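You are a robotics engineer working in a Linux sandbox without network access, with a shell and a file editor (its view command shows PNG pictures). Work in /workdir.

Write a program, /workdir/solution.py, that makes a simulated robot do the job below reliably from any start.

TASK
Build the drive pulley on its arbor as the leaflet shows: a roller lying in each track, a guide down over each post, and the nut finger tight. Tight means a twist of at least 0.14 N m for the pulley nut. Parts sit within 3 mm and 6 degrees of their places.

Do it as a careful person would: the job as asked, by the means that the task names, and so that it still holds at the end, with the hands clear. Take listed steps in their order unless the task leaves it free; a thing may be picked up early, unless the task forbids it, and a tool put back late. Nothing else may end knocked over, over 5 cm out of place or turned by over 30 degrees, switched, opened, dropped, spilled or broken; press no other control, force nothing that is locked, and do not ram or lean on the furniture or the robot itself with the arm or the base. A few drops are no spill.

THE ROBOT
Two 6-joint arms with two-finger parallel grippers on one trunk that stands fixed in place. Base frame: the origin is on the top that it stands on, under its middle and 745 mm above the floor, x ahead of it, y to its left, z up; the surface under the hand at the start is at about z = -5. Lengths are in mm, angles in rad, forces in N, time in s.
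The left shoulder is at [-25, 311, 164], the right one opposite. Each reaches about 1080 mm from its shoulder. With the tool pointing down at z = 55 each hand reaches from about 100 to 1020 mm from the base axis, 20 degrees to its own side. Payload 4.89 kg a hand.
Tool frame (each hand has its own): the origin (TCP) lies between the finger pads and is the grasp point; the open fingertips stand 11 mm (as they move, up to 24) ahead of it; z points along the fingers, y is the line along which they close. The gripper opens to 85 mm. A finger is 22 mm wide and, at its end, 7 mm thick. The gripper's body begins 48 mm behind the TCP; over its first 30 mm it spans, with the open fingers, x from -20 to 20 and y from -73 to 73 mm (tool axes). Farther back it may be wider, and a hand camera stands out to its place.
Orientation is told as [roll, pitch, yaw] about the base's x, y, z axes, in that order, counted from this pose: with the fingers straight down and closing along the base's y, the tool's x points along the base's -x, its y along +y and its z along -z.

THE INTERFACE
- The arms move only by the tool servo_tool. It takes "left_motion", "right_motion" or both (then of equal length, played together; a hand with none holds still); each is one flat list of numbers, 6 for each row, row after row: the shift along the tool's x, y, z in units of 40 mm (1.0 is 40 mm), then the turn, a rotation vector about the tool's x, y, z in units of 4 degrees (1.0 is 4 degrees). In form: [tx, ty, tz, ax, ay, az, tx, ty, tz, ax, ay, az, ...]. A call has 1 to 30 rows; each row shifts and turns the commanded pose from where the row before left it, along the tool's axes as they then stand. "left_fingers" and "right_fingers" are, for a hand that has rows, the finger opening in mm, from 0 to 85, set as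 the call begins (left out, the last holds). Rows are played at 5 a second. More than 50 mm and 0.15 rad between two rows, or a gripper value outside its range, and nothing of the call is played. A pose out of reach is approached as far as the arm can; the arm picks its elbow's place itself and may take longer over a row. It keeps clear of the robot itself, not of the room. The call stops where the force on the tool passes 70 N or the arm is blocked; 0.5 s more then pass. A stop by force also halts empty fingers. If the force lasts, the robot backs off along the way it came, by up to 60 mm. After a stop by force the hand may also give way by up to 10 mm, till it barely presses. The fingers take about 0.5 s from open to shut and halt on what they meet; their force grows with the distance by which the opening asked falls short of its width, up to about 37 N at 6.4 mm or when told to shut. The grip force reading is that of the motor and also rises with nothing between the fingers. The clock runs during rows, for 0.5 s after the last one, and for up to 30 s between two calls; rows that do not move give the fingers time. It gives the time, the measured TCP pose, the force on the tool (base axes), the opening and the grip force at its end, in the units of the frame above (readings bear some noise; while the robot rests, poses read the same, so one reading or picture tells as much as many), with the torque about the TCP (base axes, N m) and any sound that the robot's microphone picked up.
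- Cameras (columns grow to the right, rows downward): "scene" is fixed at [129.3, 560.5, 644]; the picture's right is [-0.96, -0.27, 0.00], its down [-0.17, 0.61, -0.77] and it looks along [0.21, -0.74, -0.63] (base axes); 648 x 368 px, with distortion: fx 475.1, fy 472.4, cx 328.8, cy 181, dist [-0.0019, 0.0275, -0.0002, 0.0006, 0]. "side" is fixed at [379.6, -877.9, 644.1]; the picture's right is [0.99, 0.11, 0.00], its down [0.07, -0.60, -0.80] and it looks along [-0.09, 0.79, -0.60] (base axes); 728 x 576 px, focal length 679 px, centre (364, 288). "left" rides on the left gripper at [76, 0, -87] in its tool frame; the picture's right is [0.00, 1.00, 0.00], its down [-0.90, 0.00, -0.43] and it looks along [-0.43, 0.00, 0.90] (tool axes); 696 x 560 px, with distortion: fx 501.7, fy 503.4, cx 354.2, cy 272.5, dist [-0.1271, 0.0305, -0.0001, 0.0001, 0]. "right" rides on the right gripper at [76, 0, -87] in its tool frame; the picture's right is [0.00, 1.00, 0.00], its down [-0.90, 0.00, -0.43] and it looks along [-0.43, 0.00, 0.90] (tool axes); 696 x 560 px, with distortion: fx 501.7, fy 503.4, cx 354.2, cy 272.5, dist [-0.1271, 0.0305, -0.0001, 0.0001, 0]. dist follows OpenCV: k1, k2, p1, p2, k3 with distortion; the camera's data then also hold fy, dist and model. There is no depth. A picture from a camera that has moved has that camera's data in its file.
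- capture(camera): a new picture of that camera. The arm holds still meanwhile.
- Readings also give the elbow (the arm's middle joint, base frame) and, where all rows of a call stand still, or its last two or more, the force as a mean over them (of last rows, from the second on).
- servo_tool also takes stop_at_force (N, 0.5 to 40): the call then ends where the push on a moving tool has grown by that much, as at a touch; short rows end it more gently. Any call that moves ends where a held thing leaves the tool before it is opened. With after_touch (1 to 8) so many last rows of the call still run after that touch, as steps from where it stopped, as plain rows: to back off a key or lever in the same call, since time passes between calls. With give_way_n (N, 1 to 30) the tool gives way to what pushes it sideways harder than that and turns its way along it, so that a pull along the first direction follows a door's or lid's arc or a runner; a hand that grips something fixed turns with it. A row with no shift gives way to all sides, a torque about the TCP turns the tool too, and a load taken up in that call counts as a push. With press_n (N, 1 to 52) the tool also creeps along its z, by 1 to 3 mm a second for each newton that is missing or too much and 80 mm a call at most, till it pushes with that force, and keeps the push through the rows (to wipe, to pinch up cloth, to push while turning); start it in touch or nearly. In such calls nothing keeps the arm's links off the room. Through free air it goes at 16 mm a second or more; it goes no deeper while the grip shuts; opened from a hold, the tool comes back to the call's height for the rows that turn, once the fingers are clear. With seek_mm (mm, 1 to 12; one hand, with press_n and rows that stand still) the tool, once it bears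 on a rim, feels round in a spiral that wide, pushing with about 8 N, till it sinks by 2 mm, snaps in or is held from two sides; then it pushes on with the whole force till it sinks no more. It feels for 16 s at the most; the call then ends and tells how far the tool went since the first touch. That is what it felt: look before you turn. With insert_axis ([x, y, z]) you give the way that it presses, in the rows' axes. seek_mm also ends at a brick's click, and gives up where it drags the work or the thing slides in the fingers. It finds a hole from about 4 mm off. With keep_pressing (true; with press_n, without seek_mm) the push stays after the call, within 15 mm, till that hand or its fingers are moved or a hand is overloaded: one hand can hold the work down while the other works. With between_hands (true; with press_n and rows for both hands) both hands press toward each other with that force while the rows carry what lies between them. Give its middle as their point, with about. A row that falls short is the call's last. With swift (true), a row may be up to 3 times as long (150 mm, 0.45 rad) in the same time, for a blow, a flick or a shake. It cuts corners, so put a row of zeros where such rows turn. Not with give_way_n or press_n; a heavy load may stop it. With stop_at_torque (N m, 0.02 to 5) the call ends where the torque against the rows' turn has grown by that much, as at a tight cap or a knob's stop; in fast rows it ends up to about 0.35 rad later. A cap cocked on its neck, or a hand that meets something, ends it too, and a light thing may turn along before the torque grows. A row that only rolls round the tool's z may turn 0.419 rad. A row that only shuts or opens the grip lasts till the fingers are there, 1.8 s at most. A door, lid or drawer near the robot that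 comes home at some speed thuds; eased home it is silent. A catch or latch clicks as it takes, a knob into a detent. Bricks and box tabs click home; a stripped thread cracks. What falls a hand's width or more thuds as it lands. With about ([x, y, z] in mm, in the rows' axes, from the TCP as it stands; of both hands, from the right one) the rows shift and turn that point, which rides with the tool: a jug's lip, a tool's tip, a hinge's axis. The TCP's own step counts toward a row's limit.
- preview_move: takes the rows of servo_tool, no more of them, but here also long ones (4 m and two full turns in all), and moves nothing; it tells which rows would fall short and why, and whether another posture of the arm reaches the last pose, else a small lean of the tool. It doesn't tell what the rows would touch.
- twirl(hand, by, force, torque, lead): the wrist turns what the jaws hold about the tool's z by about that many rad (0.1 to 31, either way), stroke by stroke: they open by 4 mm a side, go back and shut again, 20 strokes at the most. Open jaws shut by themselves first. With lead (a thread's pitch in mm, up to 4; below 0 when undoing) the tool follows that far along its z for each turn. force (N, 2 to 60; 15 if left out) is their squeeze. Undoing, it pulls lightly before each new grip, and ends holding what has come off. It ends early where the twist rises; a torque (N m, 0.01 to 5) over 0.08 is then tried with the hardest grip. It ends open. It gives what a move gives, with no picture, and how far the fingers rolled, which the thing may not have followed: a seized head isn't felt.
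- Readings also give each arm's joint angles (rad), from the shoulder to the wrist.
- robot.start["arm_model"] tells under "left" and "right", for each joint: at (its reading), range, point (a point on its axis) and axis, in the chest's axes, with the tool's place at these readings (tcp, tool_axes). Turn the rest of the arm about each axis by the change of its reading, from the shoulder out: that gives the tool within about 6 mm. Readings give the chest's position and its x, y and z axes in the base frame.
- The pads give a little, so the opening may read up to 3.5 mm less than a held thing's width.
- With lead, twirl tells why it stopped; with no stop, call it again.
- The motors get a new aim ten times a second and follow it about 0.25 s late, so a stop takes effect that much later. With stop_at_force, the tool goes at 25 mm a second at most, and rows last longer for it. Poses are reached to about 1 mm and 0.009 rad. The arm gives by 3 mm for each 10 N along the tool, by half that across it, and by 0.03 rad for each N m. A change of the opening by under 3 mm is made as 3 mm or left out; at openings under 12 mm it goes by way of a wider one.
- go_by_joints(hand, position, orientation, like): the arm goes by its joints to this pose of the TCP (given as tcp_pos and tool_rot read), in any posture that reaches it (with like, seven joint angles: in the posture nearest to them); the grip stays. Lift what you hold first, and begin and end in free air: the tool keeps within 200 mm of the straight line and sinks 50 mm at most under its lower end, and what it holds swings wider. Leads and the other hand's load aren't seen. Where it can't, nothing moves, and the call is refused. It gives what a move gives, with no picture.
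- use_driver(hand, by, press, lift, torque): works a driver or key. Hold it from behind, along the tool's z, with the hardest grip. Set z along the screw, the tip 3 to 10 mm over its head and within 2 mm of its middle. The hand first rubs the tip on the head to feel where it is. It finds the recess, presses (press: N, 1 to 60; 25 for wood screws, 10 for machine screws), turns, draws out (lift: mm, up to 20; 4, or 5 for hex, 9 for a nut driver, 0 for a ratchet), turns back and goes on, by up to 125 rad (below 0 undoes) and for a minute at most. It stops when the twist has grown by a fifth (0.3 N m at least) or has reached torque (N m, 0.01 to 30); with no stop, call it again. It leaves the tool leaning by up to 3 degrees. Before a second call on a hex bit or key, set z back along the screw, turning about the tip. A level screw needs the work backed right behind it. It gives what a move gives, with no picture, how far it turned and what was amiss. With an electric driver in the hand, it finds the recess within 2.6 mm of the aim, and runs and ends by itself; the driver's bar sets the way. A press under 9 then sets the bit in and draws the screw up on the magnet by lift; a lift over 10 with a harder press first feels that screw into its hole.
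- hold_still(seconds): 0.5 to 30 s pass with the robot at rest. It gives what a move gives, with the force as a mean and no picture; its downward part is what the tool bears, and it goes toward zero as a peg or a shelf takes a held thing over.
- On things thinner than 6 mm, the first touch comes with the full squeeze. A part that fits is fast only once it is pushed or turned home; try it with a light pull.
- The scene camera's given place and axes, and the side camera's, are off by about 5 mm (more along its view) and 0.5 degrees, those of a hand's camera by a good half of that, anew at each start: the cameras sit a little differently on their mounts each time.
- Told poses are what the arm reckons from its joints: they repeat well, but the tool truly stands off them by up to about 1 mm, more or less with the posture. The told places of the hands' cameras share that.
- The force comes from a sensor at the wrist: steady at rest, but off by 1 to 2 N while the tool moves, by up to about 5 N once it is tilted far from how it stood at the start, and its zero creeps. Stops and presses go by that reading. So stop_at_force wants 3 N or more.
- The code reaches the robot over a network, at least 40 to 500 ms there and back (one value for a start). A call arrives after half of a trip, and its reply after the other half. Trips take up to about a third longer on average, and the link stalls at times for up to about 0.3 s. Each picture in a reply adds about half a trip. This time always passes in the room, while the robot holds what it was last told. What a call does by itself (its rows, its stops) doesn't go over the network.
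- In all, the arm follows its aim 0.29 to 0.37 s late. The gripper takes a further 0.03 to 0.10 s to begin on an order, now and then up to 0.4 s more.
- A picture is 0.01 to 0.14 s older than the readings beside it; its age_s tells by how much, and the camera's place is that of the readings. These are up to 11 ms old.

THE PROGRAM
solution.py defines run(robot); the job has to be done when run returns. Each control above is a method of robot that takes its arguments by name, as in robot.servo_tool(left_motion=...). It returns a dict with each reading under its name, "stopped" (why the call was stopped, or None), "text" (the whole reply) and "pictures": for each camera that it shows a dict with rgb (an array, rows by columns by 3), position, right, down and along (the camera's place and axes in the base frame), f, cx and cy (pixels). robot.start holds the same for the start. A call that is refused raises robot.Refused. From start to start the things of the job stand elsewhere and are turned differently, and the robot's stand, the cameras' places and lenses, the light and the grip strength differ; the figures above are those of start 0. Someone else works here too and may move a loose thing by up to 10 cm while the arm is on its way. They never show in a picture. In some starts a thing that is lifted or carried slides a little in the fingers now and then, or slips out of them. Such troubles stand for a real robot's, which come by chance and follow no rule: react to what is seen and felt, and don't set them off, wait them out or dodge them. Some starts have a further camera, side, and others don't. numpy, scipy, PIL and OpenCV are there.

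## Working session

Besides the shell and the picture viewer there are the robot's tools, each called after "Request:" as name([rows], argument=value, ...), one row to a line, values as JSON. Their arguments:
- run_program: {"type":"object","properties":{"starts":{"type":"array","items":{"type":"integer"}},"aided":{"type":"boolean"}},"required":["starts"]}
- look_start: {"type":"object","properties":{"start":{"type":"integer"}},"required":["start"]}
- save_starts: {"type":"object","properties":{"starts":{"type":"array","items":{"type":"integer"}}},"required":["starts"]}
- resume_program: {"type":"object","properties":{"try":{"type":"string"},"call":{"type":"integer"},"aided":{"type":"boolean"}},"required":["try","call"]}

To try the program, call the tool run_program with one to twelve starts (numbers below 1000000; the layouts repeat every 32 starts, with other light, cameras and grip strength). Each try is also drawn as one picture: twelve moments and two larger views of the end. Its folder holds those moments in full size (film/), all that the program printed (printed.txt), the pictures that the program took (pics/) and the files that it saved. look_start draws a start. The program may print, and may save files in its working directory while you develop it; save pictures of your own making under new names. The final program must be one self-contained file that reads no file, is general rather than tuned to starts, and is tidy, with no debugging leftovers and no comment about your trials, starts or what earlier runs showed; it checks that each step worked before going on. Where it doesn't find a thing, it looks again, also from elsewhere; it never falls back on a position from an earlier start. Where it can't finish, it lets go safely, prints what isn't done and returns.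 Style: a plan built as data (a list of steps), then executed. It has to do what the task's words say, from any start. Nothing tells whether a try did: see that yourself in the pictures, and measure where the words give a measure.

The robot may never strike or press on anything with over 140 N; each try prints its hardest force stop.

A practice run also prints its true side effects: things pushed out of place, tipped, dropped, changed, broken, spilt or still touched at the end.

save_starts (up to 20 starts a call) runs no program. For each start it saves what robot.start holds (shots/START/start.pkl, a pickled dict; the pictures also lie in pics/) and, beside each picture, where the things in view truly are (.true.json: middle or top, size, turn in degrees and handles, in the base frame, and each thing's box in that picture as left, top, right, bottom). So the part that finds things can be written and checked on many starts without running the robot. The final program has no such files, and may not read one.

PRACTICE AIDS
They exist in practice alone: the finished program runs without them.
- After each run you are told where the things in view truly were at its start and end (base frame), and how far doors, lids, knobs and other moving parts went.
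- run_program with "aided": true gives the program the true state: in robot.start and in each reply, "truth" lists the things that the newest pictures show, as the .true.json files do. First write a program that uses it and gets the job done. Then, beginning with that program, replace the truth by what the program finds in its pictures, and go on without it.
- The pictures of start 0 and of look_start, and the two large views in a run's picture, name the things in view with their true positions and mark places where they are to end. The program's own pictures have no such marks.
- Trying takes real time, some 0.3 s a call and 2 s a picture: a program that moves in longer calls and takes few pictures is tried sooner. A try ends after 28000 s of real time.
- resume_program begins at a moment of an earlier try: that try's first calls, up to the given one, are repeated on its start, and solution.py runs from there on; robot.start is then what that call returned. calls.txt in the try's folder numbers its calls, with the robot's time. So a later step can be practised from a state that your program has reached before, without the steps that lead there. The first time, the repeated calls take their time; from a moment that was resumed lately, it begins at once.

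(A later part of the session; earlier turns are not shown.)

```bash
cd /workdir; cat src/10_geom.py src/20_arm.py
```

```text
import itertools
from dataclasses import dataclass, field
from functools import cache, cached_property

import cv2
import numpy as np
from scipy import ndimage
from scipy.spatial.transform import Rotation

X, Y, Z = np.eye(3)
PI = np.pi


# ---------------------------------------------------------------- poses

def turn(vector):
    """The rotation matrix of a rotation vector."""
    return cv2.Rodrigues(np.asarray(vector, float))[0]


def turn_of(matrix):
    """The rotation vector of a rotation matrix."""
    return Rotation.from_matrix(matrix).as_rotvec()


def pose(position=(0, 0, 0), axes=None):
    result = np.eye(4)
    result[:3, 3] = position
    if axes is not None:
        result[:3, :3] = axes
    return result


def inverse(frame):
    return pose(-frame[:3, 3] @ frame[:3, :3], frame[:3, :3].T)


def shifted(frame, offset):
    return pose(offset) @ frame


def nudged(frame, twist):
    """Shifts a frame and turns it about its origin."""
    return pose(frame[:3, 3] + twist[:3], turn(twist[3:]) @ frame[:3, :3])


def spun(angle):
    return pose(axes=turn(Z * angle))


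def carry_points(frame, points):
    return points @ frame[:3, :3].T + frame[:3, 3]


def local_points(frame, points):
    return (points - frame[:3, 3]) @ frame[:3, :3]


def length(vectors):
    return np.linalg.norm(vectors, axis=-1)


def unit(vectors):
    return vectors / np.maximum(length(vectors), 1e-9)[..., None]


def heading(vector):
    return np.arctan2(vector[1], vector[0])


def wrapped(angle):
    return (angle + PI) % (2 * PI) - PI


# ---------------------------------------------------------------- shapes

def circle(radius, corners=48, at=(0, 0), phase=0.0):
    angles = phase + np.arange(corners) * 2 * PI / corners
    return np.c_[np.cos(angles), np.sin(angles)] * radius + at


def rectangle(x0, x1, y0, y1):
    return np.array([[x0, y0], [x1, y0], [x1, y1], [x0, y1]], float)


class Slab:
    """An outline (anticlockwise), repeated round z or with a round bore, drawn out between two heights."""

    def __init__(self, outline, low, high, bore=0.0, copies=1, frame=None, rims=(True, True)):
        outlines = [np.asarray(outline, float) @ spun(k * 2 * PI / copies)[:2, :2].T for k in range(copies)]
        self.loops = outlines + ([circle(bore)[::-1]] if bore else [])
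        self.low, self.high, self.rims = low, high, rims
        self.frame = pose() if frame is None else frame
        self.walls = [carry_points(self.frame, np.array([np.c_[loop, np.full(len(loop), z)] for z in (low, high)]))
                      for loop in self.loops]
        self.hull = np.hstack(self.walls[:copies]).reshape(-1, 3)
        span = np.ptp(np.vstack(outlines), axis=0)
        border = 0.3 * span.max() + 5
        self.cell = (span.max() + 2 * border) / 500
        self.corner = np.vstack(outlines).min(0) - border
        inside = np.zeros(((span + 2 * border) / self.cell).astype(int)[::-1] + 1, np.uint8)
        drawn = [np.round((loop - self.corner) / self.cell * 16).astype(np.int32) for loop in self.loops]
        cv2.fillPoly(inside, drawn, 1, shift=4)
        self.field = self.cell * (cv2.distanceTransform(1 - inside, cv2.DIST_L2, 5)
                                  - cv2.distanceTransform(inside, cv2.DIST_L2, 5) + inside)

    def distance(self, points):
        """Signed distances of points from the surface."""
        points = local_points(self.frame, points)
        cells = (points[..., :2] - self.corner) / self.cell
        kept = np.clip(cells, 0, np.array(self.field.shape[::-1]) - 1)
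        index = np.rint(kept).astype(int)
        across = self.field[index[..., 1], index[..., 0]] + length(cells - kept) * self.cell
        along = np.maximum(self.low - points[..., 2], points[..., 2] - self.high)
        return np.where((across > 0) & (along > 0), np.hypot(across, along), np.maximum(across, along))

    def edges(self, eye, spacing):
        """Points and tangents on the edges that face the eye."""
        eye = local_points(self.frame, eye)
        points, tangents = [np.zeros((0, 3))], [np.zeros((0, 3))]
        for loop in self.loops:
            sides = np.roll(loop, -1, 0) - loop
            ways = unit(sides)
            facing = np.sum(ways[:, ::-1] * [1, -1] * (eye[:2] - loop), 1) > 0
            ends = np.cumsum(length(sides))
            steps = np.arange(spacing / 2, ends[-1], spacing)
            side = np.searchsorted(ends, steps)
            flat = loop[side] + sides[side] - ways[side] * (ends[side] - steps)[:, None]
            faces = (self.low, eye[2] < self.low), (self.high, eye[2] > self.high)
            for height, face_shows in itertools.compress(faces, self.rims):
                shown = facing[side] | face_shows
                points.append(np.c_[flat, np.full(len(flat), height)][shown])
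                tangents.append(np.c_[ways[side], np.zeros(len(flat))][shown])
            heights = np.arange(self.low + spacing / 2, self.high, spacing)
            for corner in loop[facing != np.roll(facing, 1)]:
                points.append(np.c_[np.tile(corner, (len(heights), 1)), heights])
                tangents.append(np.tile(Z, (len(heights), 1)))
        return carry_points(self.frame, np.vstack(points)), np.vstack(tangents) @ self.frame[:3, :3].T


class Wire:
    """A run of edges through some corners, and its mirror image across y."""

    def __init__(self, *corners):
        self.sides = [(start * flip, end * flip) for start, end in itertools.pairwise(np.array(corners, float))
                      for flip in ([1, 1, 1], [1, -1, 1])]

    def edges(self, eye, spacing):
        steps = [(start + unit(end - start) * step, unit(end - start)) for start, end in self.sides
                 for step in np.arange(spacing / 2, length(end - start), spacing)]
        return np.reshape(steps, (-1, 2, 3)).swapaxes(0, 1)


def post(radius, low, high, bore=0.0, rims=(False, True)):
    return Slab(circle(radius), low, high, bore, rims=rims)


def slotted(back, half_width):
    """A guide's outline: its slot opens towards +x."""
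    side = np.array([[back, -half_width], [8, -half_width], [8, -3], [-0.4, -3]])
    return np.vstack([side, side[::-1] * [1, -1]])


def notched_disc():
    """The ramp plate's outline: one of its three notches opens towards +x."""
    edge = np.arcsin(7.9 / 51)
    arc = np.linspace(edge, 2 * PI / 3 - edge, 24)
    third = np.vstack([[[36, -7.9], [36, 7.9]], 51 * np.c_[np.cos(arc), np.sin(arc)]])
    return np.vstack([third @ turn(Z * k * 2 * PI / 3)[:2, :2].T for k in range(3)])


@dataclass(eq=False)
class Kind:
    """What is known of a sort of thing. Its z axis is its own axis, pointing up in the finished pulley."""
    name: str
    colour: str
    slabs: list
    folds: int                                     # symmetry about z; 0 if it is round
    filling: list = field(default_factory=list)    # solid too, but with no edges to be relied on
    topples: tuple = ()                            # the turns that lay it on another side
    wires: tuple = ()                              # further edges

    def __post_init__(self):
        self.hull = np.vstack([slab.hull for slab in self.slabs + self.filling])
        self.radius = length(self.hull).max()

    def distance(self, points):
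        return np.min([slab.distance(points) for slab in self.slabs + self.filling], axis=0)


BOARD, RAIL_TOP = 8.0, 18.0
COLLAR_TOP, SHOULDER, ARBOR_TIP = 31.0, 79.5, 97.5
THREAD_PITCH = 1.75
TRACK_FLOOR, WEDGE_TOP, HUB_TOP, PLATE_THICKNESS = 13.5, 24.0, 27.4, 2.5
WEDGE = [[18.1, 0], [49.1, -17.9], [51.5, -9], [52.3, 0], [51.5, 9], [49.1, 17.9]]
SIDEWAYS = pose(axes=turn(X * PI / 2))
TOP_ONLY = (False, True)
ON_SIDE, PROPPED, LEANING = Y * PI / 2, Y * 1.2, Y * 0.75

ARBOR = Kind("arbor", "orange",
             [Slab(rectangle(-55, 55, -65, 65), 0, BOARD), post(20, 15, COLLAR_TOP),
              post(7, COLLAR_TOP, SHOULDER, rims=(False, False)), post(5, 95, ARBOR_TIP)], 2,
             [post(25, BOARD, 11), post(22, 11, 15), post(5.5, SHOULDER, 95)]
             + [Slab(circle(5.8, 12, (45, y)), BOARD, 12, copies=2) for y in (-55, 55)])
LEAFLET = Kind("leaflet", "light",
               [Slab([[-97, 0], [97, 0], [97, 3], [60, 265], [55, 265]], -210, 210, frame=SIDEWAYS)], 1)
ROLLER_BOARD = Kind("roller board", "yellow", [Slab(rectangle(-55, 55, -90, 90), 0, BOARD)], 2,
                    [Slab(rectangle(-40, 40, -67, 67), BOARD, 10)])
RING_BOARD = Kind("ring board", "yellow", [Slab(rectangle(-35, 35, -95, 95), 0, BOARD)], 2)
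RAILS = Kind("ring board's rails", "yellow", [Slab(rectangle(-30, 30, y - 4, y + 4), BOARD, RAIL_TOP) for y in (10, 60)], 1)
SPACER = Kind("black spacer ring", "dark", [Slab(circle(19), -1.5, 1.5, 7.5)], 0)
BUSH = Kind("steel bush", "grey", [Slab(circle(11), -17.2, 17.2, 7.5)], 0, topples=(ON_SIDE, PROPPED, LEANING))
HALF = Kind("pulley half", "light",
            [Slab(circle(57), 10.5, 14, 15), post(55.55, 14, 28.4, 52.2), Slab(circle(17.5), 0, HUB_TOP, 11.45),
             Slab(WEDGE, 23.5, 23.9, copies=6, rims=TOP_ONLY),
             Slab(rectangle(42.1, 55.55, -2.45, 2.45), 24, 41, copies=3, rims=TOP_ONLY),
             Slab(rectangle(42.1, 55.55, -1.15, 1.15), 42.6, 43, copies=3, rims=TOP_ONLY)], 3,
            [post(38, 5, TRACK_FLOOR, 11.6), Slab(WEDGE, TRACK_FLOOR, WEDGE_TOP, copies=6)])
ROLLER = Kind("roller weight", "red", [Slab(circle(10), -8.5, 8.5)], 0, topples=(ON_SIDE, PROPPED, LEANING))
PLATE = Kind("ramp plate", "yellow",
             [Slab(notched_disc(), 0, PLATE_THICKNESS, 7.4), post(13.3, PLATE_THICKNESS, 12.3, 7.4)], 3)
GUIDE = Kind("nylon guide", "white", [], 1,
             [Slab(slotted(-8, 10), 0.2, 8.5), Slab(slotted(-4.6, 7.2), -7, 3), Slab(slotted(-3.6, 6.2), -8.5, -4)],
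             (*(sign * turned for sign in (1, -1) for turned in (X * PI / 2, X * 1.2, ON_SIDE)), -Y * 1.15, X * PI),
             (Wire((-8, 0, 8.5), (-8, 10, 8.5), (8, 10, 8.5), (8, 3, 8.5), (-0.4, 3, 8.5), (-0.4, 0, 8.5)),
              Wire((8, 3, 8.5), (8, 3, -7), (8, 4.2, -8.5), (8, 6.2, -8.5), (8, 7.2, -7), (8, 7.2, 0), (8, 10, 0)),
              Wire((8, 10, 8.5), (8, 10, 0), (-8, 10, 0), (-8, 0, 0)), Wire((-8, 10, 8.5), (-8, 10, 0)),
              Wire((-4.6, 7.2, 0), (-4.6, 7.2, -7)), Wire((8, 6.2, -8.5), (-3.6, 6.2, -8.5), (-3.6, 0, -8.5))))
WASHER = Kind("pulley washer", "grey", [Slab(circle(14), -1.25, 1.25, 6.5)], 0)
NUT = Kind("pulley nut", "dark", [Slab(circle(10.97, 6, phase=PI / 6), -6, 6, 6.2)], 6, topples=(ON_SIDE, LEANING))


@dataclass(eq=False)
class Thing:
    kind: Kind
    frame: np.ndarray
    score: float = 0.0      # how well it matched its picture
    seat: object = None     # where it has been fitted

    @property
    def place(self):
        return self.frame[:3, 3]

    @property
    def top(self):
        return carry_points(self.frame, self.kind.hull)[:, 2].max()

    @property
    def foot(self):
        return carry_points(self.frame, self.kind.hull)[:, 2].min()

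    def distance(self, points):
        return self.kind.distance(local_points(self.frame, points))

    def overlaps(self, other):
        """Whether the two take up much the same patch of the table."""
        patches = [cv2.convexHull(np.float32(carry_points(thing.frame, thing.kind.hull)[:, :2]))
                   for thing in (self, other)]
        return cv2.intersectConvexConvex(*patches)[0] > 0.3 * min(map(cv2.contourArea, patches))


# ---------------------------------------------------------------- the arms

FINGERS_DOWN = np.diag([-1.0, 1.0, -1.0])
CAMERA_TILT = 0.444
CAMERA_PLACE = np.array([76.0, 0.0, -87.0])
CAMERA_AXIS = np.array([-np.sin(CAMERA_TILT), 0.0, np.cos(CAMERA_TILT)])
UPPER_ARM, FOREARM, SIDE_OFFSET, WRIST_LINK, TOOL_LENGTH = 425.0, 392.0, 134.0, 100.0, 242.0
WIDE_OPEN = 85.0
GIVE = 0.3    # mm for each newton
SLOP = np.repeat([0.7, 0.006], 3)


class Setback(Exception):
    """A step did not go as it should. The graver that is, the more of the step's attempts it uses up."""

    def __init__(self, reason, gravity=1):
        super().__init__(reason)
        self.gravity = gravity


def fingertip(opening):
    """How far the fingertips stand ahead of the TCP."""
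    return np.interp(opening, [0, 20, 28, 38, 50, 70, 85], [24.1, 24.0, 23.6, 22.6, 20.8, 16.0, 10.7])


def grid(xs, ys, zs):
    return np.stack(np.meshgrid(xs, ys, zs), -1).reshape(-1, 3).astype(float)


def balls(centres, radius):
    return np.concatenate([centres, np.full(centres.shape[:-1] + (1,), float(radius))], -1)


def capsule(start, end, radius, count):
    return balls(np.moveaxis(np.linspace(start, end, count), 0, -2), radius)


def hand_balls(opening):
    """The gripper as balls (x, y, z, radius) in the tool frame."""
    across = np.linspace(-11, 11, 7)
    finger = np.vstack([balls(grid(across, [0, 3.5, 7], [0]), 0),
                        balls(grid(across, [0, 7], [-3]), 0),
                        balls(grid(across[::2], [0, 7], [-8, -14, -21, -29, -37]), 0),
                        balls(grid([-5, 0, 5], [13.5], [-8, -14, -21, -29, -37]), 0),
                        capsule([-8, 11, -50], [-8, 24, -54], 11, 2), capsule([8, 11, -50], [8, 24, -54], 11, 2)])
    finger[:, :3] += [0, opening / 2, fingertip(opening)]
    finger = np.vstack([finger, capsule([0, opening / 2 + 20, fingertip(opening) - 64], [0, 56, -76], 18, 3)])
    return np.vstack([finger, finger * [1, -1, 1, 1], capsule([0, -18, -70], [0, 18, -70], 22, 3),
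                      capsule([0, 0, -120], [0, 0, -180], 41, 3), capsule([82, 0, -101], [55, 0, -115], 20, 2),
                      capsule([-44, 0, -97], [-44, 0, -112], 21, 2)])


MAST = np.vstack([capsule([0, 0, 10], [0, 0, 50], 55, 3), capsule([-80, 0, 100], [55, 0, 92], 34, 6),
                  capsule([-15, 0, 120], [-160, 0, 740], 30, 20), capsule([-130, 0, 840], [-100, 0, 840], 80, 2)])


def gap_between(these, those):
    """The least gap between two sets of balls, for each pose."""
    offsets = these[..., :, None, :3] - those[..., None, :, :3]
    return (length(offsets) - these[..., :, None, 3] - those[..., None, :, 3]).min((-1, -2))


class Arm:
    """One arm's state and kinematics. A posture is (swing, reach, height, pitch, lean, spin) of its wrist."""

    def __init__(self, name, start):
        self.name = name
        self.base = np.add(start["chest position"], start["arm_model"][name]["point"][0])
        self.mirror = np.array([1, -np.sign(self.base[1]), 1])
        self.mount = np.zeros(6)    # how its camera sits off its told place
        self.whites = []            # how grey has looked to that camera
        self.load = None            # the held Thing, with its frame in the tool's
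        self.grasp = None           # how that was taken
        self.read(start)
        self.aim = self.tool        # the commanded pose

    def read(self, reply):
        axes = Rotation.from_euler("xyz", reply[self.name + "_tool_rot"]).as_matrix() @ FINGERS_DOWN
        self.tool = pose(reply[self.name + "_tcp_pos"], axes)
        self.opening = reply[self.name + "_opening"]
        self.force = np.array(reply[self.name + "_force"])
        self.torque = np.array(reply[self.name + "_ft_torque"])

    def reckon_aim(self, intended):
        """The tool rests a little off the commanded pose, which is therefore not told by one reading."""
        offset = np.r_[(intended - self.tool)[:3, 3], turn_of(intended[:3, :3] @ self.tool[:3, :3].T)]
        self.aim = nudged(self.tool, 0.8 * np.clip(offset, -SLOP, SLOP))

    def reckon_aim_pressed(self):
        """After the robot has pressed downwards by itself, the commanded pose lies deeper by what the arm gives."""
        self.aim = shifted(self.tool, -GIVE * max(self.force[2], 0) * Z)

    @property
    def holds(self):
        """Whether it has a load, and that is still between the fingers."""
        return bool(self.load) and self.opening > self.grasp.width - 2.5

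    @property
    def held(self):
        """Its load, where that is now."""
        return Thing(self.load.kind, self.tool @ self.load.frame)

    @staticmethod
    def _axes(swing, pitch):
        ahead = np.stack([np.cos(swing), np.sin(swing), 0 * swing], -1)
        link = ahead * np.cos(pitch)[..., None] - Z * np.sin(pitch)[..., None]
        return ahead, np.cross(Z, ahead), link

    def posture(self, tools):
        along, side = tools[..., :3, 2] * self.mirror, tools[..., :3, 0] * self.mirror
        wrist = (tools[..., :3, 3] - self.base) * self.mirror - TOOL_LENGTH * along
        reach = np.sqrt(np.maximum(wrist[..., 0] ** 2 + wrist[..., 1] ** 2 - SIDE_OFFSET ** 2, 1))
        swing = wrapped(np.arctan2(wrist[..., 1], wrist[..., 0]) - np.arctan2(SIDE_OFFSET, reach))
        pitch = np.arctan2(-along[..., 0] * np.cos(swing) - along[..., 1] * np.sin(swing), -along[..., 2])
        _, inward, link = self._axes(swing, pitch)
        lean = np.arcsin(np.clip(-np.sum(along * inward, -1), -1, 1))
        spin = np.arctan2(np.sum(side * np.cross(link, along), -1), -np.sum(side * link, -1))
        return np.stack([swing, reach, wrist[..., 2], pitch, lean, spin], -1)

    def tools(self, postures):
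        swing, reach, height, pitch, lean, spin = np.moveaxis(postures[..., None], -2, 0)
        ahead, inward, link = self._axes(swing[..., 0], pitch[..., 0])
        along = -np.cross(link, inward) * np.cos(lean) - inward * np.sin(lean)
        side = -link * np.cos(spin) + np.cross(link, along) * np.sin(spin)
        place = ahead * reach + inward * SIDE_OFFSET + Z * height + TOOL_LENGTH * along
        side, along = side * self.mirror, along * self.mirror
        result = np.tile(np.eye(4), postures.shape[:-1] + (1, 1))
        result[..., :3, :] = np.stack([side, np.cross(along, side), along, place * self.mirror + self.base], -1)
        return result

    def leeway(self, tools):
        """How far each pose lies within the arm's range; angles count as arcs of 200 mm radius."""
        swing, reach, height, pitch, lean, spin = np.moveaxis(self.posture(tools), -1, 0)
        span = np.hypot(reach - WRIST_LINK * np.cos(pitch), height + WRIST_LINK * np.sin(pitch))
        return np.min([reach - 115, span - 155, UPPER_ARM + FOREARM - 5 - span,
                       200 * (2.93 - abs(swing)), 200 * (1.23 - abs(lean)), 200 * (2.98 - abs(spin))], axis=0)

    def link_balls(self, tools):
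        """The links as balls, for each tool pose: those up to the elbow, the forearm, and the wrist."""
        swing, reach, height, pitch = np.moveaxis(self.posture(tools)[..., :4, None], -2, 0)
        ahead, inward, link = self._axes(swing[..., 0], pitch[..., 0])
        ahead, inward, link = ahead * self.mirror, inward * self.mirror, link * self.mirror
        wrist = self.base + ahead * reach + Z * height + inward * SIDE_OFFSET
        reach, height = reach - WRIST_LINK * np.cos(pitch), height + WRIST_LINK * np.sin(pitch)
        span = np.hypot(reach, height)
        cosine = (UPPER_ARM ** 2 + span ** 2 - FOREARM ** 2) / (2 * UPPER_ARM * span)
        slope = np.arctan2(reach, height) - np.arccos(np.clip(cosine, -1, 1))
        base = self.base + 0 * ahead
        elbow = base + UPPER_ARM * (ahead * np.sin(slope) + Z * np.cos(slope))
        end, along = base + ahead * reach + Z * height, tools[..., :3, 2]
        upper = [capsule(base - 155 * Z, base - 125 * Z, 72, 2), capsule(base - 90 * Z, base + 25 * Z, 62, 4),
                 capsule(base + 50 * inward, base + 155 * inward, 62, 4),
                 capsule(base + 138 * inward, elbow + 138 * inward, 52, 10),
                 capsule(elbow + 20 * inward, elbow + 150 * inward, 60, 4)]
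        lower = [capsule(end - 15 * inward, end + 125 * inward, 42, 4), capsule(wrist - 110 * link, wrist, 42, 3),
                 capsule(wrist - 25 * along, wrist + 35 * along, 42, 2)]
        return np.concatenate(upper, -2), capsule(elbow, end, 42, 10), np.concatenate(lower, -2)

    def all_balls(self, tool):
        hand = hand_balls(WIDE_OPEN)
        hand = np.vstack([hand[hand[:, 3] > 0], capsule([0, -48, 0], [0, 48, 0], 22, 3)])
        return np.vstack([*self.link_balls(tool), np.c_[carry_points(tool, hand[:, :3]), hand[:, 3]]])
```

```bash
cd /workdir; cat src/45_find.py src/60_bench.py
```

```text
# ---------------------------------------------------------------- recognising things

LEAST_MATCH, FAIR_MATCH, GOOD_MATCH = 0.33, 0.45, 0.68
BOARDS, RINGS = (ARBOR, RING_BOARD, ROLLER_BOARD), (SPACER, WASHER)


def level_for(view, place, detail):
    """How often the picture is to be halved for a pixel to span about `detail` millimetres."""
    return max(0, round(np.log2(view.scale(place) * detail)))


@dataclass
class Evidence:
    """What a picture shows of a thing that is supposed to be there."""
    edges: float = 0.0           # how well its edges show on the whole
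    all_round: float = 0.0       # the same, judged mostly by its worst sides
    standing_out: float = 0.0    # by its colour
    in_sight: float = 0.0


def evidence(thing, view, hiders):
    kind, relief = thing.kind, view.relief(hiders)
    points, tangents = outline(thing, view, relief)
    free, covered = view.open & (relief < thing.top), view.silhouette([thing])
    around = cv2.dilate(np.uint8(covered), None, iterations=int(2 + 3 * view.scale(thing.place))) > covered
    if len(points) < 12 or not (covered & free).any() or not (around & free).any():
        return Evidence()
    pixels, normals = drawn(thing.frame, view, points, tangents)
    agreement = view.edge_agreement(pixels[None], normals, level_for(view, thing.place, 0.35 + kind.radius / 250))[0]
    sectors = heading((pixels - view.project(thing.place)).T) // (PI / 4)
    by_sector = np.sort([agreement[sectors == sector].mean() for sector in np.unique(sectors)])
    colour = view.colours[kind.colour]
    return Evidence(agreement.mean(), np.average(by_sector, weights=[3, 4, 3, 2, 1, 1, 1, 1, 1][:len(by_sector)]),
                    colour[covered & free].mean() - 0.7 * colour[around & free].mean(),
                    min(len(points) / len(outline(thing, view)[0]), len(by_sector) / 8))


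def match(thing, view, hiders):
    """How surely a picture shows a thing that was not known to be there, from 0 to 1."""
    seen = evidence(thing, view, hiders)
    doubt = ramp(seen.in_sight, 0.2, 0.8) if thing.kind.radius > 50 else ramp(seen.in_sight, 0.4, 0.9)
    return float(seen.all_round * ramp(seen.standing_out, -0.1, 0.6) * doubt)


def resting_frames(kind, place, step):
    """The ways in which a thing can rest on a level at a place, `step` millimetres apart at its rim."""
    frames = []
    for topple in (0 * Z, *kind.topples):
        folds = kind.folds if not topple.any() else 1 + (topple is ON_SIDE and kind.folds != 1)
        count = int(np.ceil(2 * PI * kind.radius / folds / step)) if folds else 1
        lift = -(kind.hull @ turn(topple)[2]).min()
        frames += [pose(place + Z * lift, turn(Z * 2 * PI * k / count / max(folds, 1)) @ turn(topple))
                   for k in range(count)]
    return frames


def search(kind, frames, span, view, hiders):
    """The best match of a kind in a picture, within `span` millimetres of one of the frames, or None."""
    place = frames[0][:3, 3]
    level = level_for(view, place, 0.45 + kind.radius / 45)
    step = 1.3 * 2 ** level / view.scale(place)
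    steps = np.arange(-span, span + step, step)
    shifts = grid(steps, steps, [0])
    guesses = []
    for frame in frames:
        points, tangents = rough_edges(kind, tuple(np.rint(12 * unit(local_points(frame, view.eye)))))
        pixels, normals = drawn(frame, view, points, tangents)
        slopes = view.project(carry_points(frame, points) + np.array([[X], [Y]])) - pixels
        agreement = view.edge_agreement(pixels + np.tensordot(shifts[:, :2], slopes, 1), normals, level).mean(1)
        guesses.append(Thing(kind, shifted(frame, shifts[agreement.argmax()]), agreement.max()))
    guesses.sort(key=lambda guess: -guess.score)
    tried, found = [], []
    near = [thing for thing in hiders if thing.kind is not LEAFLET
            and length(thing.place - place) < thing.kind.radius + kind.radius + span + 10]
    for guess in guesses:
        if len(tried) == 4 or guess.score < max(0.3, 0.78 * guesses[0].score):
            break
        if any(np.linalg.norm((guess.frame - frame)[:3, :3]) * kind.radius < 5 * step for frame in tried):
            continue
        tried.append(guess.frame)
        thing = fit(guess, [view], MAYBE_LEANING if kind.topples else ROUGHLY_LEVEL, 2 * step, near)
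        thing.score = match(thing, view, near)
        found.append(thing)
    return max(found, key=lambda thing: thing.score, default=None)


def spots(view, colour, size, height, allowed):
    """The places on a level where the picture shows a patch of a colour, of about that radius."""
    radius = size * view.scale(view.on_level(view.centre, height))
    shrink = max(1, int(radius / 4))
    patches = np.float32(view.colours[colour] * allowed)
    gaps = ndimage.label(patches < 0.5)[0]
    patches[(np.bincount(gaps.flat) < PI * radius ** 2)[gaps] & (gaps > 0)] = 0.6    # a bore counts as part of its ring
    patches = cv2.resize(patches, None, None, 1 / shrink, 1 / shrink, cv2.INTER_AREA)
    patches, radius = blurred(patches, 0.5 * radius / shrink), radius / shrink
    around = np.sort([ndimage.shift(patches, way, order=0) for way in circle(2 * radius, 12)], axis=0)
    standing_out = patches - around[5:9].mean(0)
    peaks = (standing_out == ndimage.maximum_filter(standing_out, int(1.8 * radius))) & (standing_out > 0.25)
    rows, columns = np.nonzero(peaks)
    order = np.argsort(-standing_out[peaks])[:16]
    pixels = (np.c_[columns, rows][order] + 0.5) * shrink - 0.5
    return view.on_level(pixels, height) if len(pixels) else []


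def recognise(kinds, view, level, hiders, within=True):
    """The things of these kinds that a picture shows on a level or on a board there, the surest first."""
    allowed = view.open & within & (view.relief(hiders) < level + 13)
    found = []
    for kind in kinds:
        size = 0.9 * np.sqrt(np.prod(np.sort(np.ptp(kind.hull, axis=0))[1:])) / 2
        for spot in spots(view, kind.colour, size, level + 13, allowed):
            sight = np.linspace(spot, view.eye, 40)
            if any(thing.distance(sight).min() < 5 for thing in hiders if thing.kind is LEAFLET):
                continue
            to_boards = {thing.kind: thing.distance(spot - 9 * Z) for thing in hiders if thing.kind in BOARDS}
            to_board, on_rail = min(to_boards.values(), default=np.inf), kind in RINGS and to_boards.get(RING_BOARD, 0) < 0
            supports = [(0, to_board > -3.5), (BOARD, to_board < 15 and not on_rail), (RAIL_TOP - 3, on_rail)]
            for height in itertools.compress(*zip(*supports)):
                place = view.on_level(view.project(spot), level + max(13, height + 8))
                frames = resting_frames(kind, np.r_[place[:2], level + height], 2.6 + kind.radius / 25)
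                found.append(search(kind, frames, 3 + 0.6 * kind.radius, view, hiders))
    kept, taken = [], ~(view.open & within)
    for thing in sorted(filter(None, found), key=lambda thing: -thing.score * thing.kind.radius ** 0.4):
        covered = view.silhouette([thing]) & view.open
        if thing.score > LEAST_MATCH and taken[covered].mean() < 0.3:
            kept.append(thing)
            taken |= covered
    return kept


def locate(thing, views, hiders, table):
    """A thing as several pictures show it together; the first alone left its height and its tilt in doubt."""
    ray, fits = views[0].eye - thing.place, []
    doubts = [(rise, (0, 0)) for rise in (0, 7, -7, 14, -14, 21)] + [(0, tilt) for tilt in circle(0.5, 8)]
    for rise, tilt in doubts:
        found = Thing(thing.kind, nudged(thing.frame, np.r_[0, 0, 0, tilt, 0]))
        found.frame = shifted(found.frame, ray * (rise + thing.foot - found.foot) / ray[2])
        for freedoms, reach in (UPRIGHT, 4), (ANYHOW, 2 + thing.kind.radius / 20), (ANYHOW, 1):
            found = fit(found, views, freedoms, reach, hiders)
        if not thing.kind.folds:    # a round thing's turn about its own axis means nothing
            found.frame = found.frame @ spun(-turn_of(thing.frame[:3, :3].T @ found.frame[:3, :3])[2])
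        seen = evidence(found, views[-1], hiders)
        found.score = (seen.edges + seen.all_round) / 2 * ramp(seen.in_sight, 0.2, 0.5) * ramp(found.foot - table, -7, -3)
        fits.append(found)
        if found.score > GOOD_MATCH:
            break
    return max(fits, key=lambda found: found.score)


def likeliest_spin(things, span, view, hiders, load):
    """The motion by which some things have turned together about the first, as their spoke-like edges show."""
    pivot, relief, edges = things[0].place, view.relief(hiders), []
    for thing in things:
        points, tangents = outline(thing, view, relief)
        edges.append((carry_points(thing.frame, points) - pivot, tangents @ thing.frame[:3, :3].T))
    points, tangents = map(np.vstack, zip(*edges))
    spokes = abs(np.sum(unit(points * [1, 1, 0]) * tangents, 1)) > 0.5
    free, level = ~view.silhouette(load), level_for(view, pivot, 0.8)

    def merit(angle):
        pixels, normals = drawn(pose(pivot) @ spun(angle), view, points[spokes], tangents[spokes])
        agreement = view.edge_agreement(pixels[None], normals, level) * view.at(free, pixels)
        return (agreement.sum() + 8) * (1 - 0.3 * abs(angle) ** 0.5)

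    return pose(pivot) @ spun(max(np.linspace(-span, span, 105), key=merit) if spokes.any() else 0) @ pose(-pivot)


def find_leaflet(views, arbor):
    """The leaflet, which stands somewhere behind the arbor, by its border against the mat, or None."""
    foot, slope = np.linspace([-97, -200, 0], [-97, 200, 0], 16), np.linspace([-92, 0, 9], [-10, 0, 152], 8)
    border = np.vstack([foot, slope + 210 * Y, slope - 210 * Y])
    outward = 11 * np.repeat([-X, -X, Y, -Y], 8, axis=0)
    frames = np.array([arbor.frame @ pose(place, axes) for axes in map(turn, np.arange(-0.6, 0.61, 0.04)[:, None] * Z)
                       for place in grid(np.arange(200, 440, 12), np.arange(-264, 270, 12), [0])])
    scores = np.zeros(len(frames))
    for view, (point, way) in itertools.product(views, zip(border, outward)):
        pixels = view.project(np.array([frames[:, :3] @ np.r_[point + side * way, 1] for side in (1, -1)]))
        outside, inside = view.at(view.colours["mat"], pixels)
        scores += (outside - inside) * view.at(view.open, pixels).all(0)
    if scores.max() < 12:
        return None
    mean = frames[scores > 0.93 * scores.max()].mean(0)
    return fit(Thing(LEAFLET, pose(mean[:3, 3]) @ spun(heading(mean[:3, 0]))), views, ON_LEVEL, 10)


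# ---------------------------------------------------------------- keeping track of the table

FAR, NEAR = 470.0, 250.0
LARGE_PARTS, SMALL_PARTS = (HALF, PLATE), (SPACER, BUSH, ROLLER, GUIDE, WASHER, NUT)
FIRST_LOOKS = [(320, -60), (300, -280), (300, 200), (520, -150), (520, 150)]                   # in the base frame
OVERVIEW = [(0, 0), (130, -300), (-150, -280), (-200, 0), (-150, 280), (130, 300), (170, 0)]    # in the arbor's frame
CALIBRATION = [(-1.5, 0.0, 235), (-0.5, -0.3, 235), (0.0, 0.44, 420), (0.5, 0.75, 235), (1.5, 0.0, 235)]
WALL_BEHIND_ARBOR = 500.0
CROWDING = 100.0


class Bench(Rig):
    """Finds out, and keeps track of, what lies where."""

    def __init__(self, robot):
        super().__init__(robot)
        self.astray = {}    # the kinds of which a part has got away, and over which spot
        self.tried = []     # the tool's poses in all grasps so far

    def one(self, kind):
        """The surest thing of a kind; the one on the arbor, if there is one."""
        return max((thing for thing in self.things if thing.kind is kind), default=None,
                   key=lambda thing: (bool(thing.seat), thing.score))

    def loose(self, *kinds):
        return [thing for thing in self.things if thing.kind in kinds and not thing.seat]

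    def neighbours(self, thing):
        return [other for other in self.things if other is not thing and other.kind is not LEAFLET
                and length(other.place - thing.place) < other.kind.radius + thing.kind.radius + 40]

    def beside_arbor(self, x, y):
        return carry_points(self.one(ARBOR).frame, np.array([x, y, 0.0]))

    def off_axis(self, places):
        return length((places - self.one(ARBOR).place)[..., :2])

    def find_arbor(self):
        views = [self.snap(arm) for arm in self.arms]
        if max(view.colours["mat"][view.open].mean() for view in views) < 0.03:
            raise Setback("neither hand is over the work table", np.inf)
        for arm in self.arms:
            self.move(arm, line(arm.tool, shifted(arm.tool, Z * max(3, 400 - arm.tool[2, 3]))))
        for x, y in FIRST_LOOKS:
            view = self.look_at(np.array([x, y, self.table]), FAR)
            for arbor in recognise([ARBOR], view, self.table, []) if view else []:
                around = view.project(carry_points(arbor.frame, np.c_[circle(95), np.zeros(48)]))
                if arbor.score > 0.5 and view.at(view.colours["mat"], around).mean() > 0.35:
                    arbor.frame = arbor.frame @ spun(PI * (arbor.frame[0, 0] < 0))
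                    self.things.append(arbor)
                    return
        raise Setback("the arbor was not found")

    def find_surroundings(self):
        arbor, views = self.one(ARBOR), []
        self.wall = arbor.frame[:3, 0], arbor.frame[:3, 0] @ arbor.place + WALL_BEHIND_ARBOR
        for y in (-170, 170, 0, -330, 330):
            views += filter(None, [self.look_at(self.beside_arbor(200, y), FAR)])
            leaflet = find_leaflet(views, arbor) if len(views) > 1 else None
            if leaflet:
                self.things.append(leaflet)
                self.unseen_up_to = 50.0
                return
        raise Setback("the leaflet's stand was not found, so the hands cannot keep clear of it")

    def calibrate(self):
        """Measures the arbor and the mounts of the hand cameras together, from several sides."""
        arbor = self.one(ARBOR)
        for arm in (self.other(self.active), self.active):
            facing = heading(arbor.place - arm.base)
            views = [self.look_at(arbor.place + 25 * Z, distance, [arm], turn(Z * (facing + yaw)) @ FINGERS_DOWN
                                  @ turn(Y * tilt)) for yaw, tilt, distance in CALIBRATION]
            views = list(filter(None, views))
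            if len(views) < 4:
                continue
            measured = arbor
            for reach in (20, 10, 5, 3, 1):
                measured = fit(measured, views, UPRIGHT, reach, arm=arm)
            if np.median([evidence(measured, view, []).all_round for view in views]) < 0.62:
                continue
            if not self.calibrated:
                arbor.frame, self.table = measured.frame, measured.place[2]
            self.calibrated.append(arm)
        if not self.calibrated:
            raise Setback("the hand cameras could not be calibrated on the arbor")

    def survey(self):
        views = [self.look_at(self.beside_arbor(x, y), FAR) for x, y in OVERVIEW]
        views, standing = list(filter(None, views)), list(self.things)
        boards = [board for view in views for board in recognise((RING_BOARD, ROLLER_BOARD), view, self.table, standing)]
        for board in sorted(boards, key=lambda board: -board.score):
            if not self.one(board.kind) and not any(board.overlaps(thing) for thing in self.things):
                self.things.append(board)
        for view in views:
            self.study(view)
        for board in self.loose(RING_BOARD):
            self.things.append(min((Thing(RAILS, board.frame @ spun(angle)) for angle in (0, PI)),
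                                   key=lambda rails: sum(min(rails.distance(ring.place), 20) for ring in self.loose(*RINGS))))
        self.unseen_up_to = 0.0

    def follow_boards(self, place, views):
        """Measures the boards by a place again, for a finger may have shifted them."""
        for board in self.loose(RING_BOARD, ROLLER_BOARD):
            if board.distance(place) < 45:
                others = self.neighbours(board)
                found = fit(fit(board, views, SLIGHTLY, 8, others), views, SLIGHTLY, 2, others)
                if evidence(found, views[0], others).edges > evidence(board, views[0], others).edges + 0.05:
                    motion = found.frame @ inverse(board.frame)
                    for thing in [board] + self.loose(RAILS) * (board.kind is RING_BOARD):
                        thing.frame = motion @ thing.frame

    def study(self, view):
        """Brings what is known of the loose parts up to date with a picture. Gives those that it shows."""
        shown = []
        for kinds in (LARGE_PARTS, SMALL_PARTS):
            known = self.loose(*kinds)
            hiders = [thing for thing in self.things if thing not in self.loose(*kinds, *SMALL_PARTS, RAILS)]
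            seen = recognise(kinds, view, self.table, hiders) + self.strays(kinds, view, hiders)
            for old in known:
                rivals = [new for new in seen if new.overlaps(old)]
                if self.in_plain_sight(old, view) or any(new.score > old.score for new in rivals):
                    self.things.remove(old)
                else:
                    seen = [new for new in seen if new not in rivals]
            self.things += seen
            shown += seen
        return shown

    def strays(self, kinds, view, hiders):
        """The parts that got away and lie on the pulley."""
        half, plate, found = self.one(HALF), self.one(PLATE), []
        for kind in set(self.astray).intersection(kinds, SMALL_PARTS) if half and half.seat else []:
            level = plate.place[2] + PLATE_THICKNESS if plate and plate.seat else half.place[2] + WEDGE_TOP
            fitted = [thing for thing in hiders if thing.kind is kind]
            found += recognise([kind], view, level, hiders, view.silhouette([half]) & ~view.silhouette(fitted))
        return found

    def in_plain_sight(self, thing, view):
        if length(thing.place - view.eye) > 1.3 * NEAR:
            return False
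        hull = carry_points(thing.frame, thing.kind.hull)
        free = view.open & (view.relief(self.neighbours(thing)) < thing.top + 3)
        return view.at(free, view.project(hull)).mean() > 0.75

    def round_arbor(self, *kinds):
        """Yields the loose things of these kinds that lie on the pulley or close by it."""
        return self.seek(kinds, [(self.beside_arbor(0, 0), 1.1 * NEAR)] * 3, CROWDING)

    def anywhere(self, kind):
        """Yields the loose things of a kind, looking for them ever farther afield."""
        places = sorted(grid(np.arange(-340, 341, 170), np.arange(-600, 601, 200), [0]), key=length)
        looks = [(self.beside_arbor(x, y), FAR) for x, y in OVERVIEW]
        if kind in self.astray:
            yield from self.round_arbor(kind)
            under_pulley = [(self.beside_arbor(x, y), 0.9 * NEAR) for x, y in circle(48, 5)]
            looks = [(self.astray[kind], 1.2 * NEAR)] + under_pulley * (self.one(HALF) in self.stack) + looks
        yield from self.seek([kind], looks + [(self.beside_arbor(x, y), 1.2 * NEAR) for x, y, _ in places])

    def seek(self, kinds, looks, radius=np.inf):
        """Yields loose things of these kinds within a radius of the arbor, the surest first, each with a close
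        picture of it. Whenever it knows of no more, it takes the next of the looks."""
        eyes, examined = [], []
        while True:
            fresh = [thing for thing in self.loose(*kinds) if self.off_axis(thing.place) < radius
                     and sum(length(thing.place - place) < 12 for place in examined) < 2]
            if fresh:
                target = max(fresh, key=lambda thing: thing.score)
                examined.append(target.place)
                view = self.look_at(target.place, NEAR, unlike=eyes[-1:], spot=min(target.kind.radius + 4, 40))
            elif looks:
                view = self.look_at(*looks.pop(0), unlike=eyes[-2:])
            else:
                return
            if view:
                eyes.append(view.eye)
                for thing in self.study(view):
                    if fresh and thing.kind in kinds and length(thing.place - target.place) < 25:
                        yield thing, view
```

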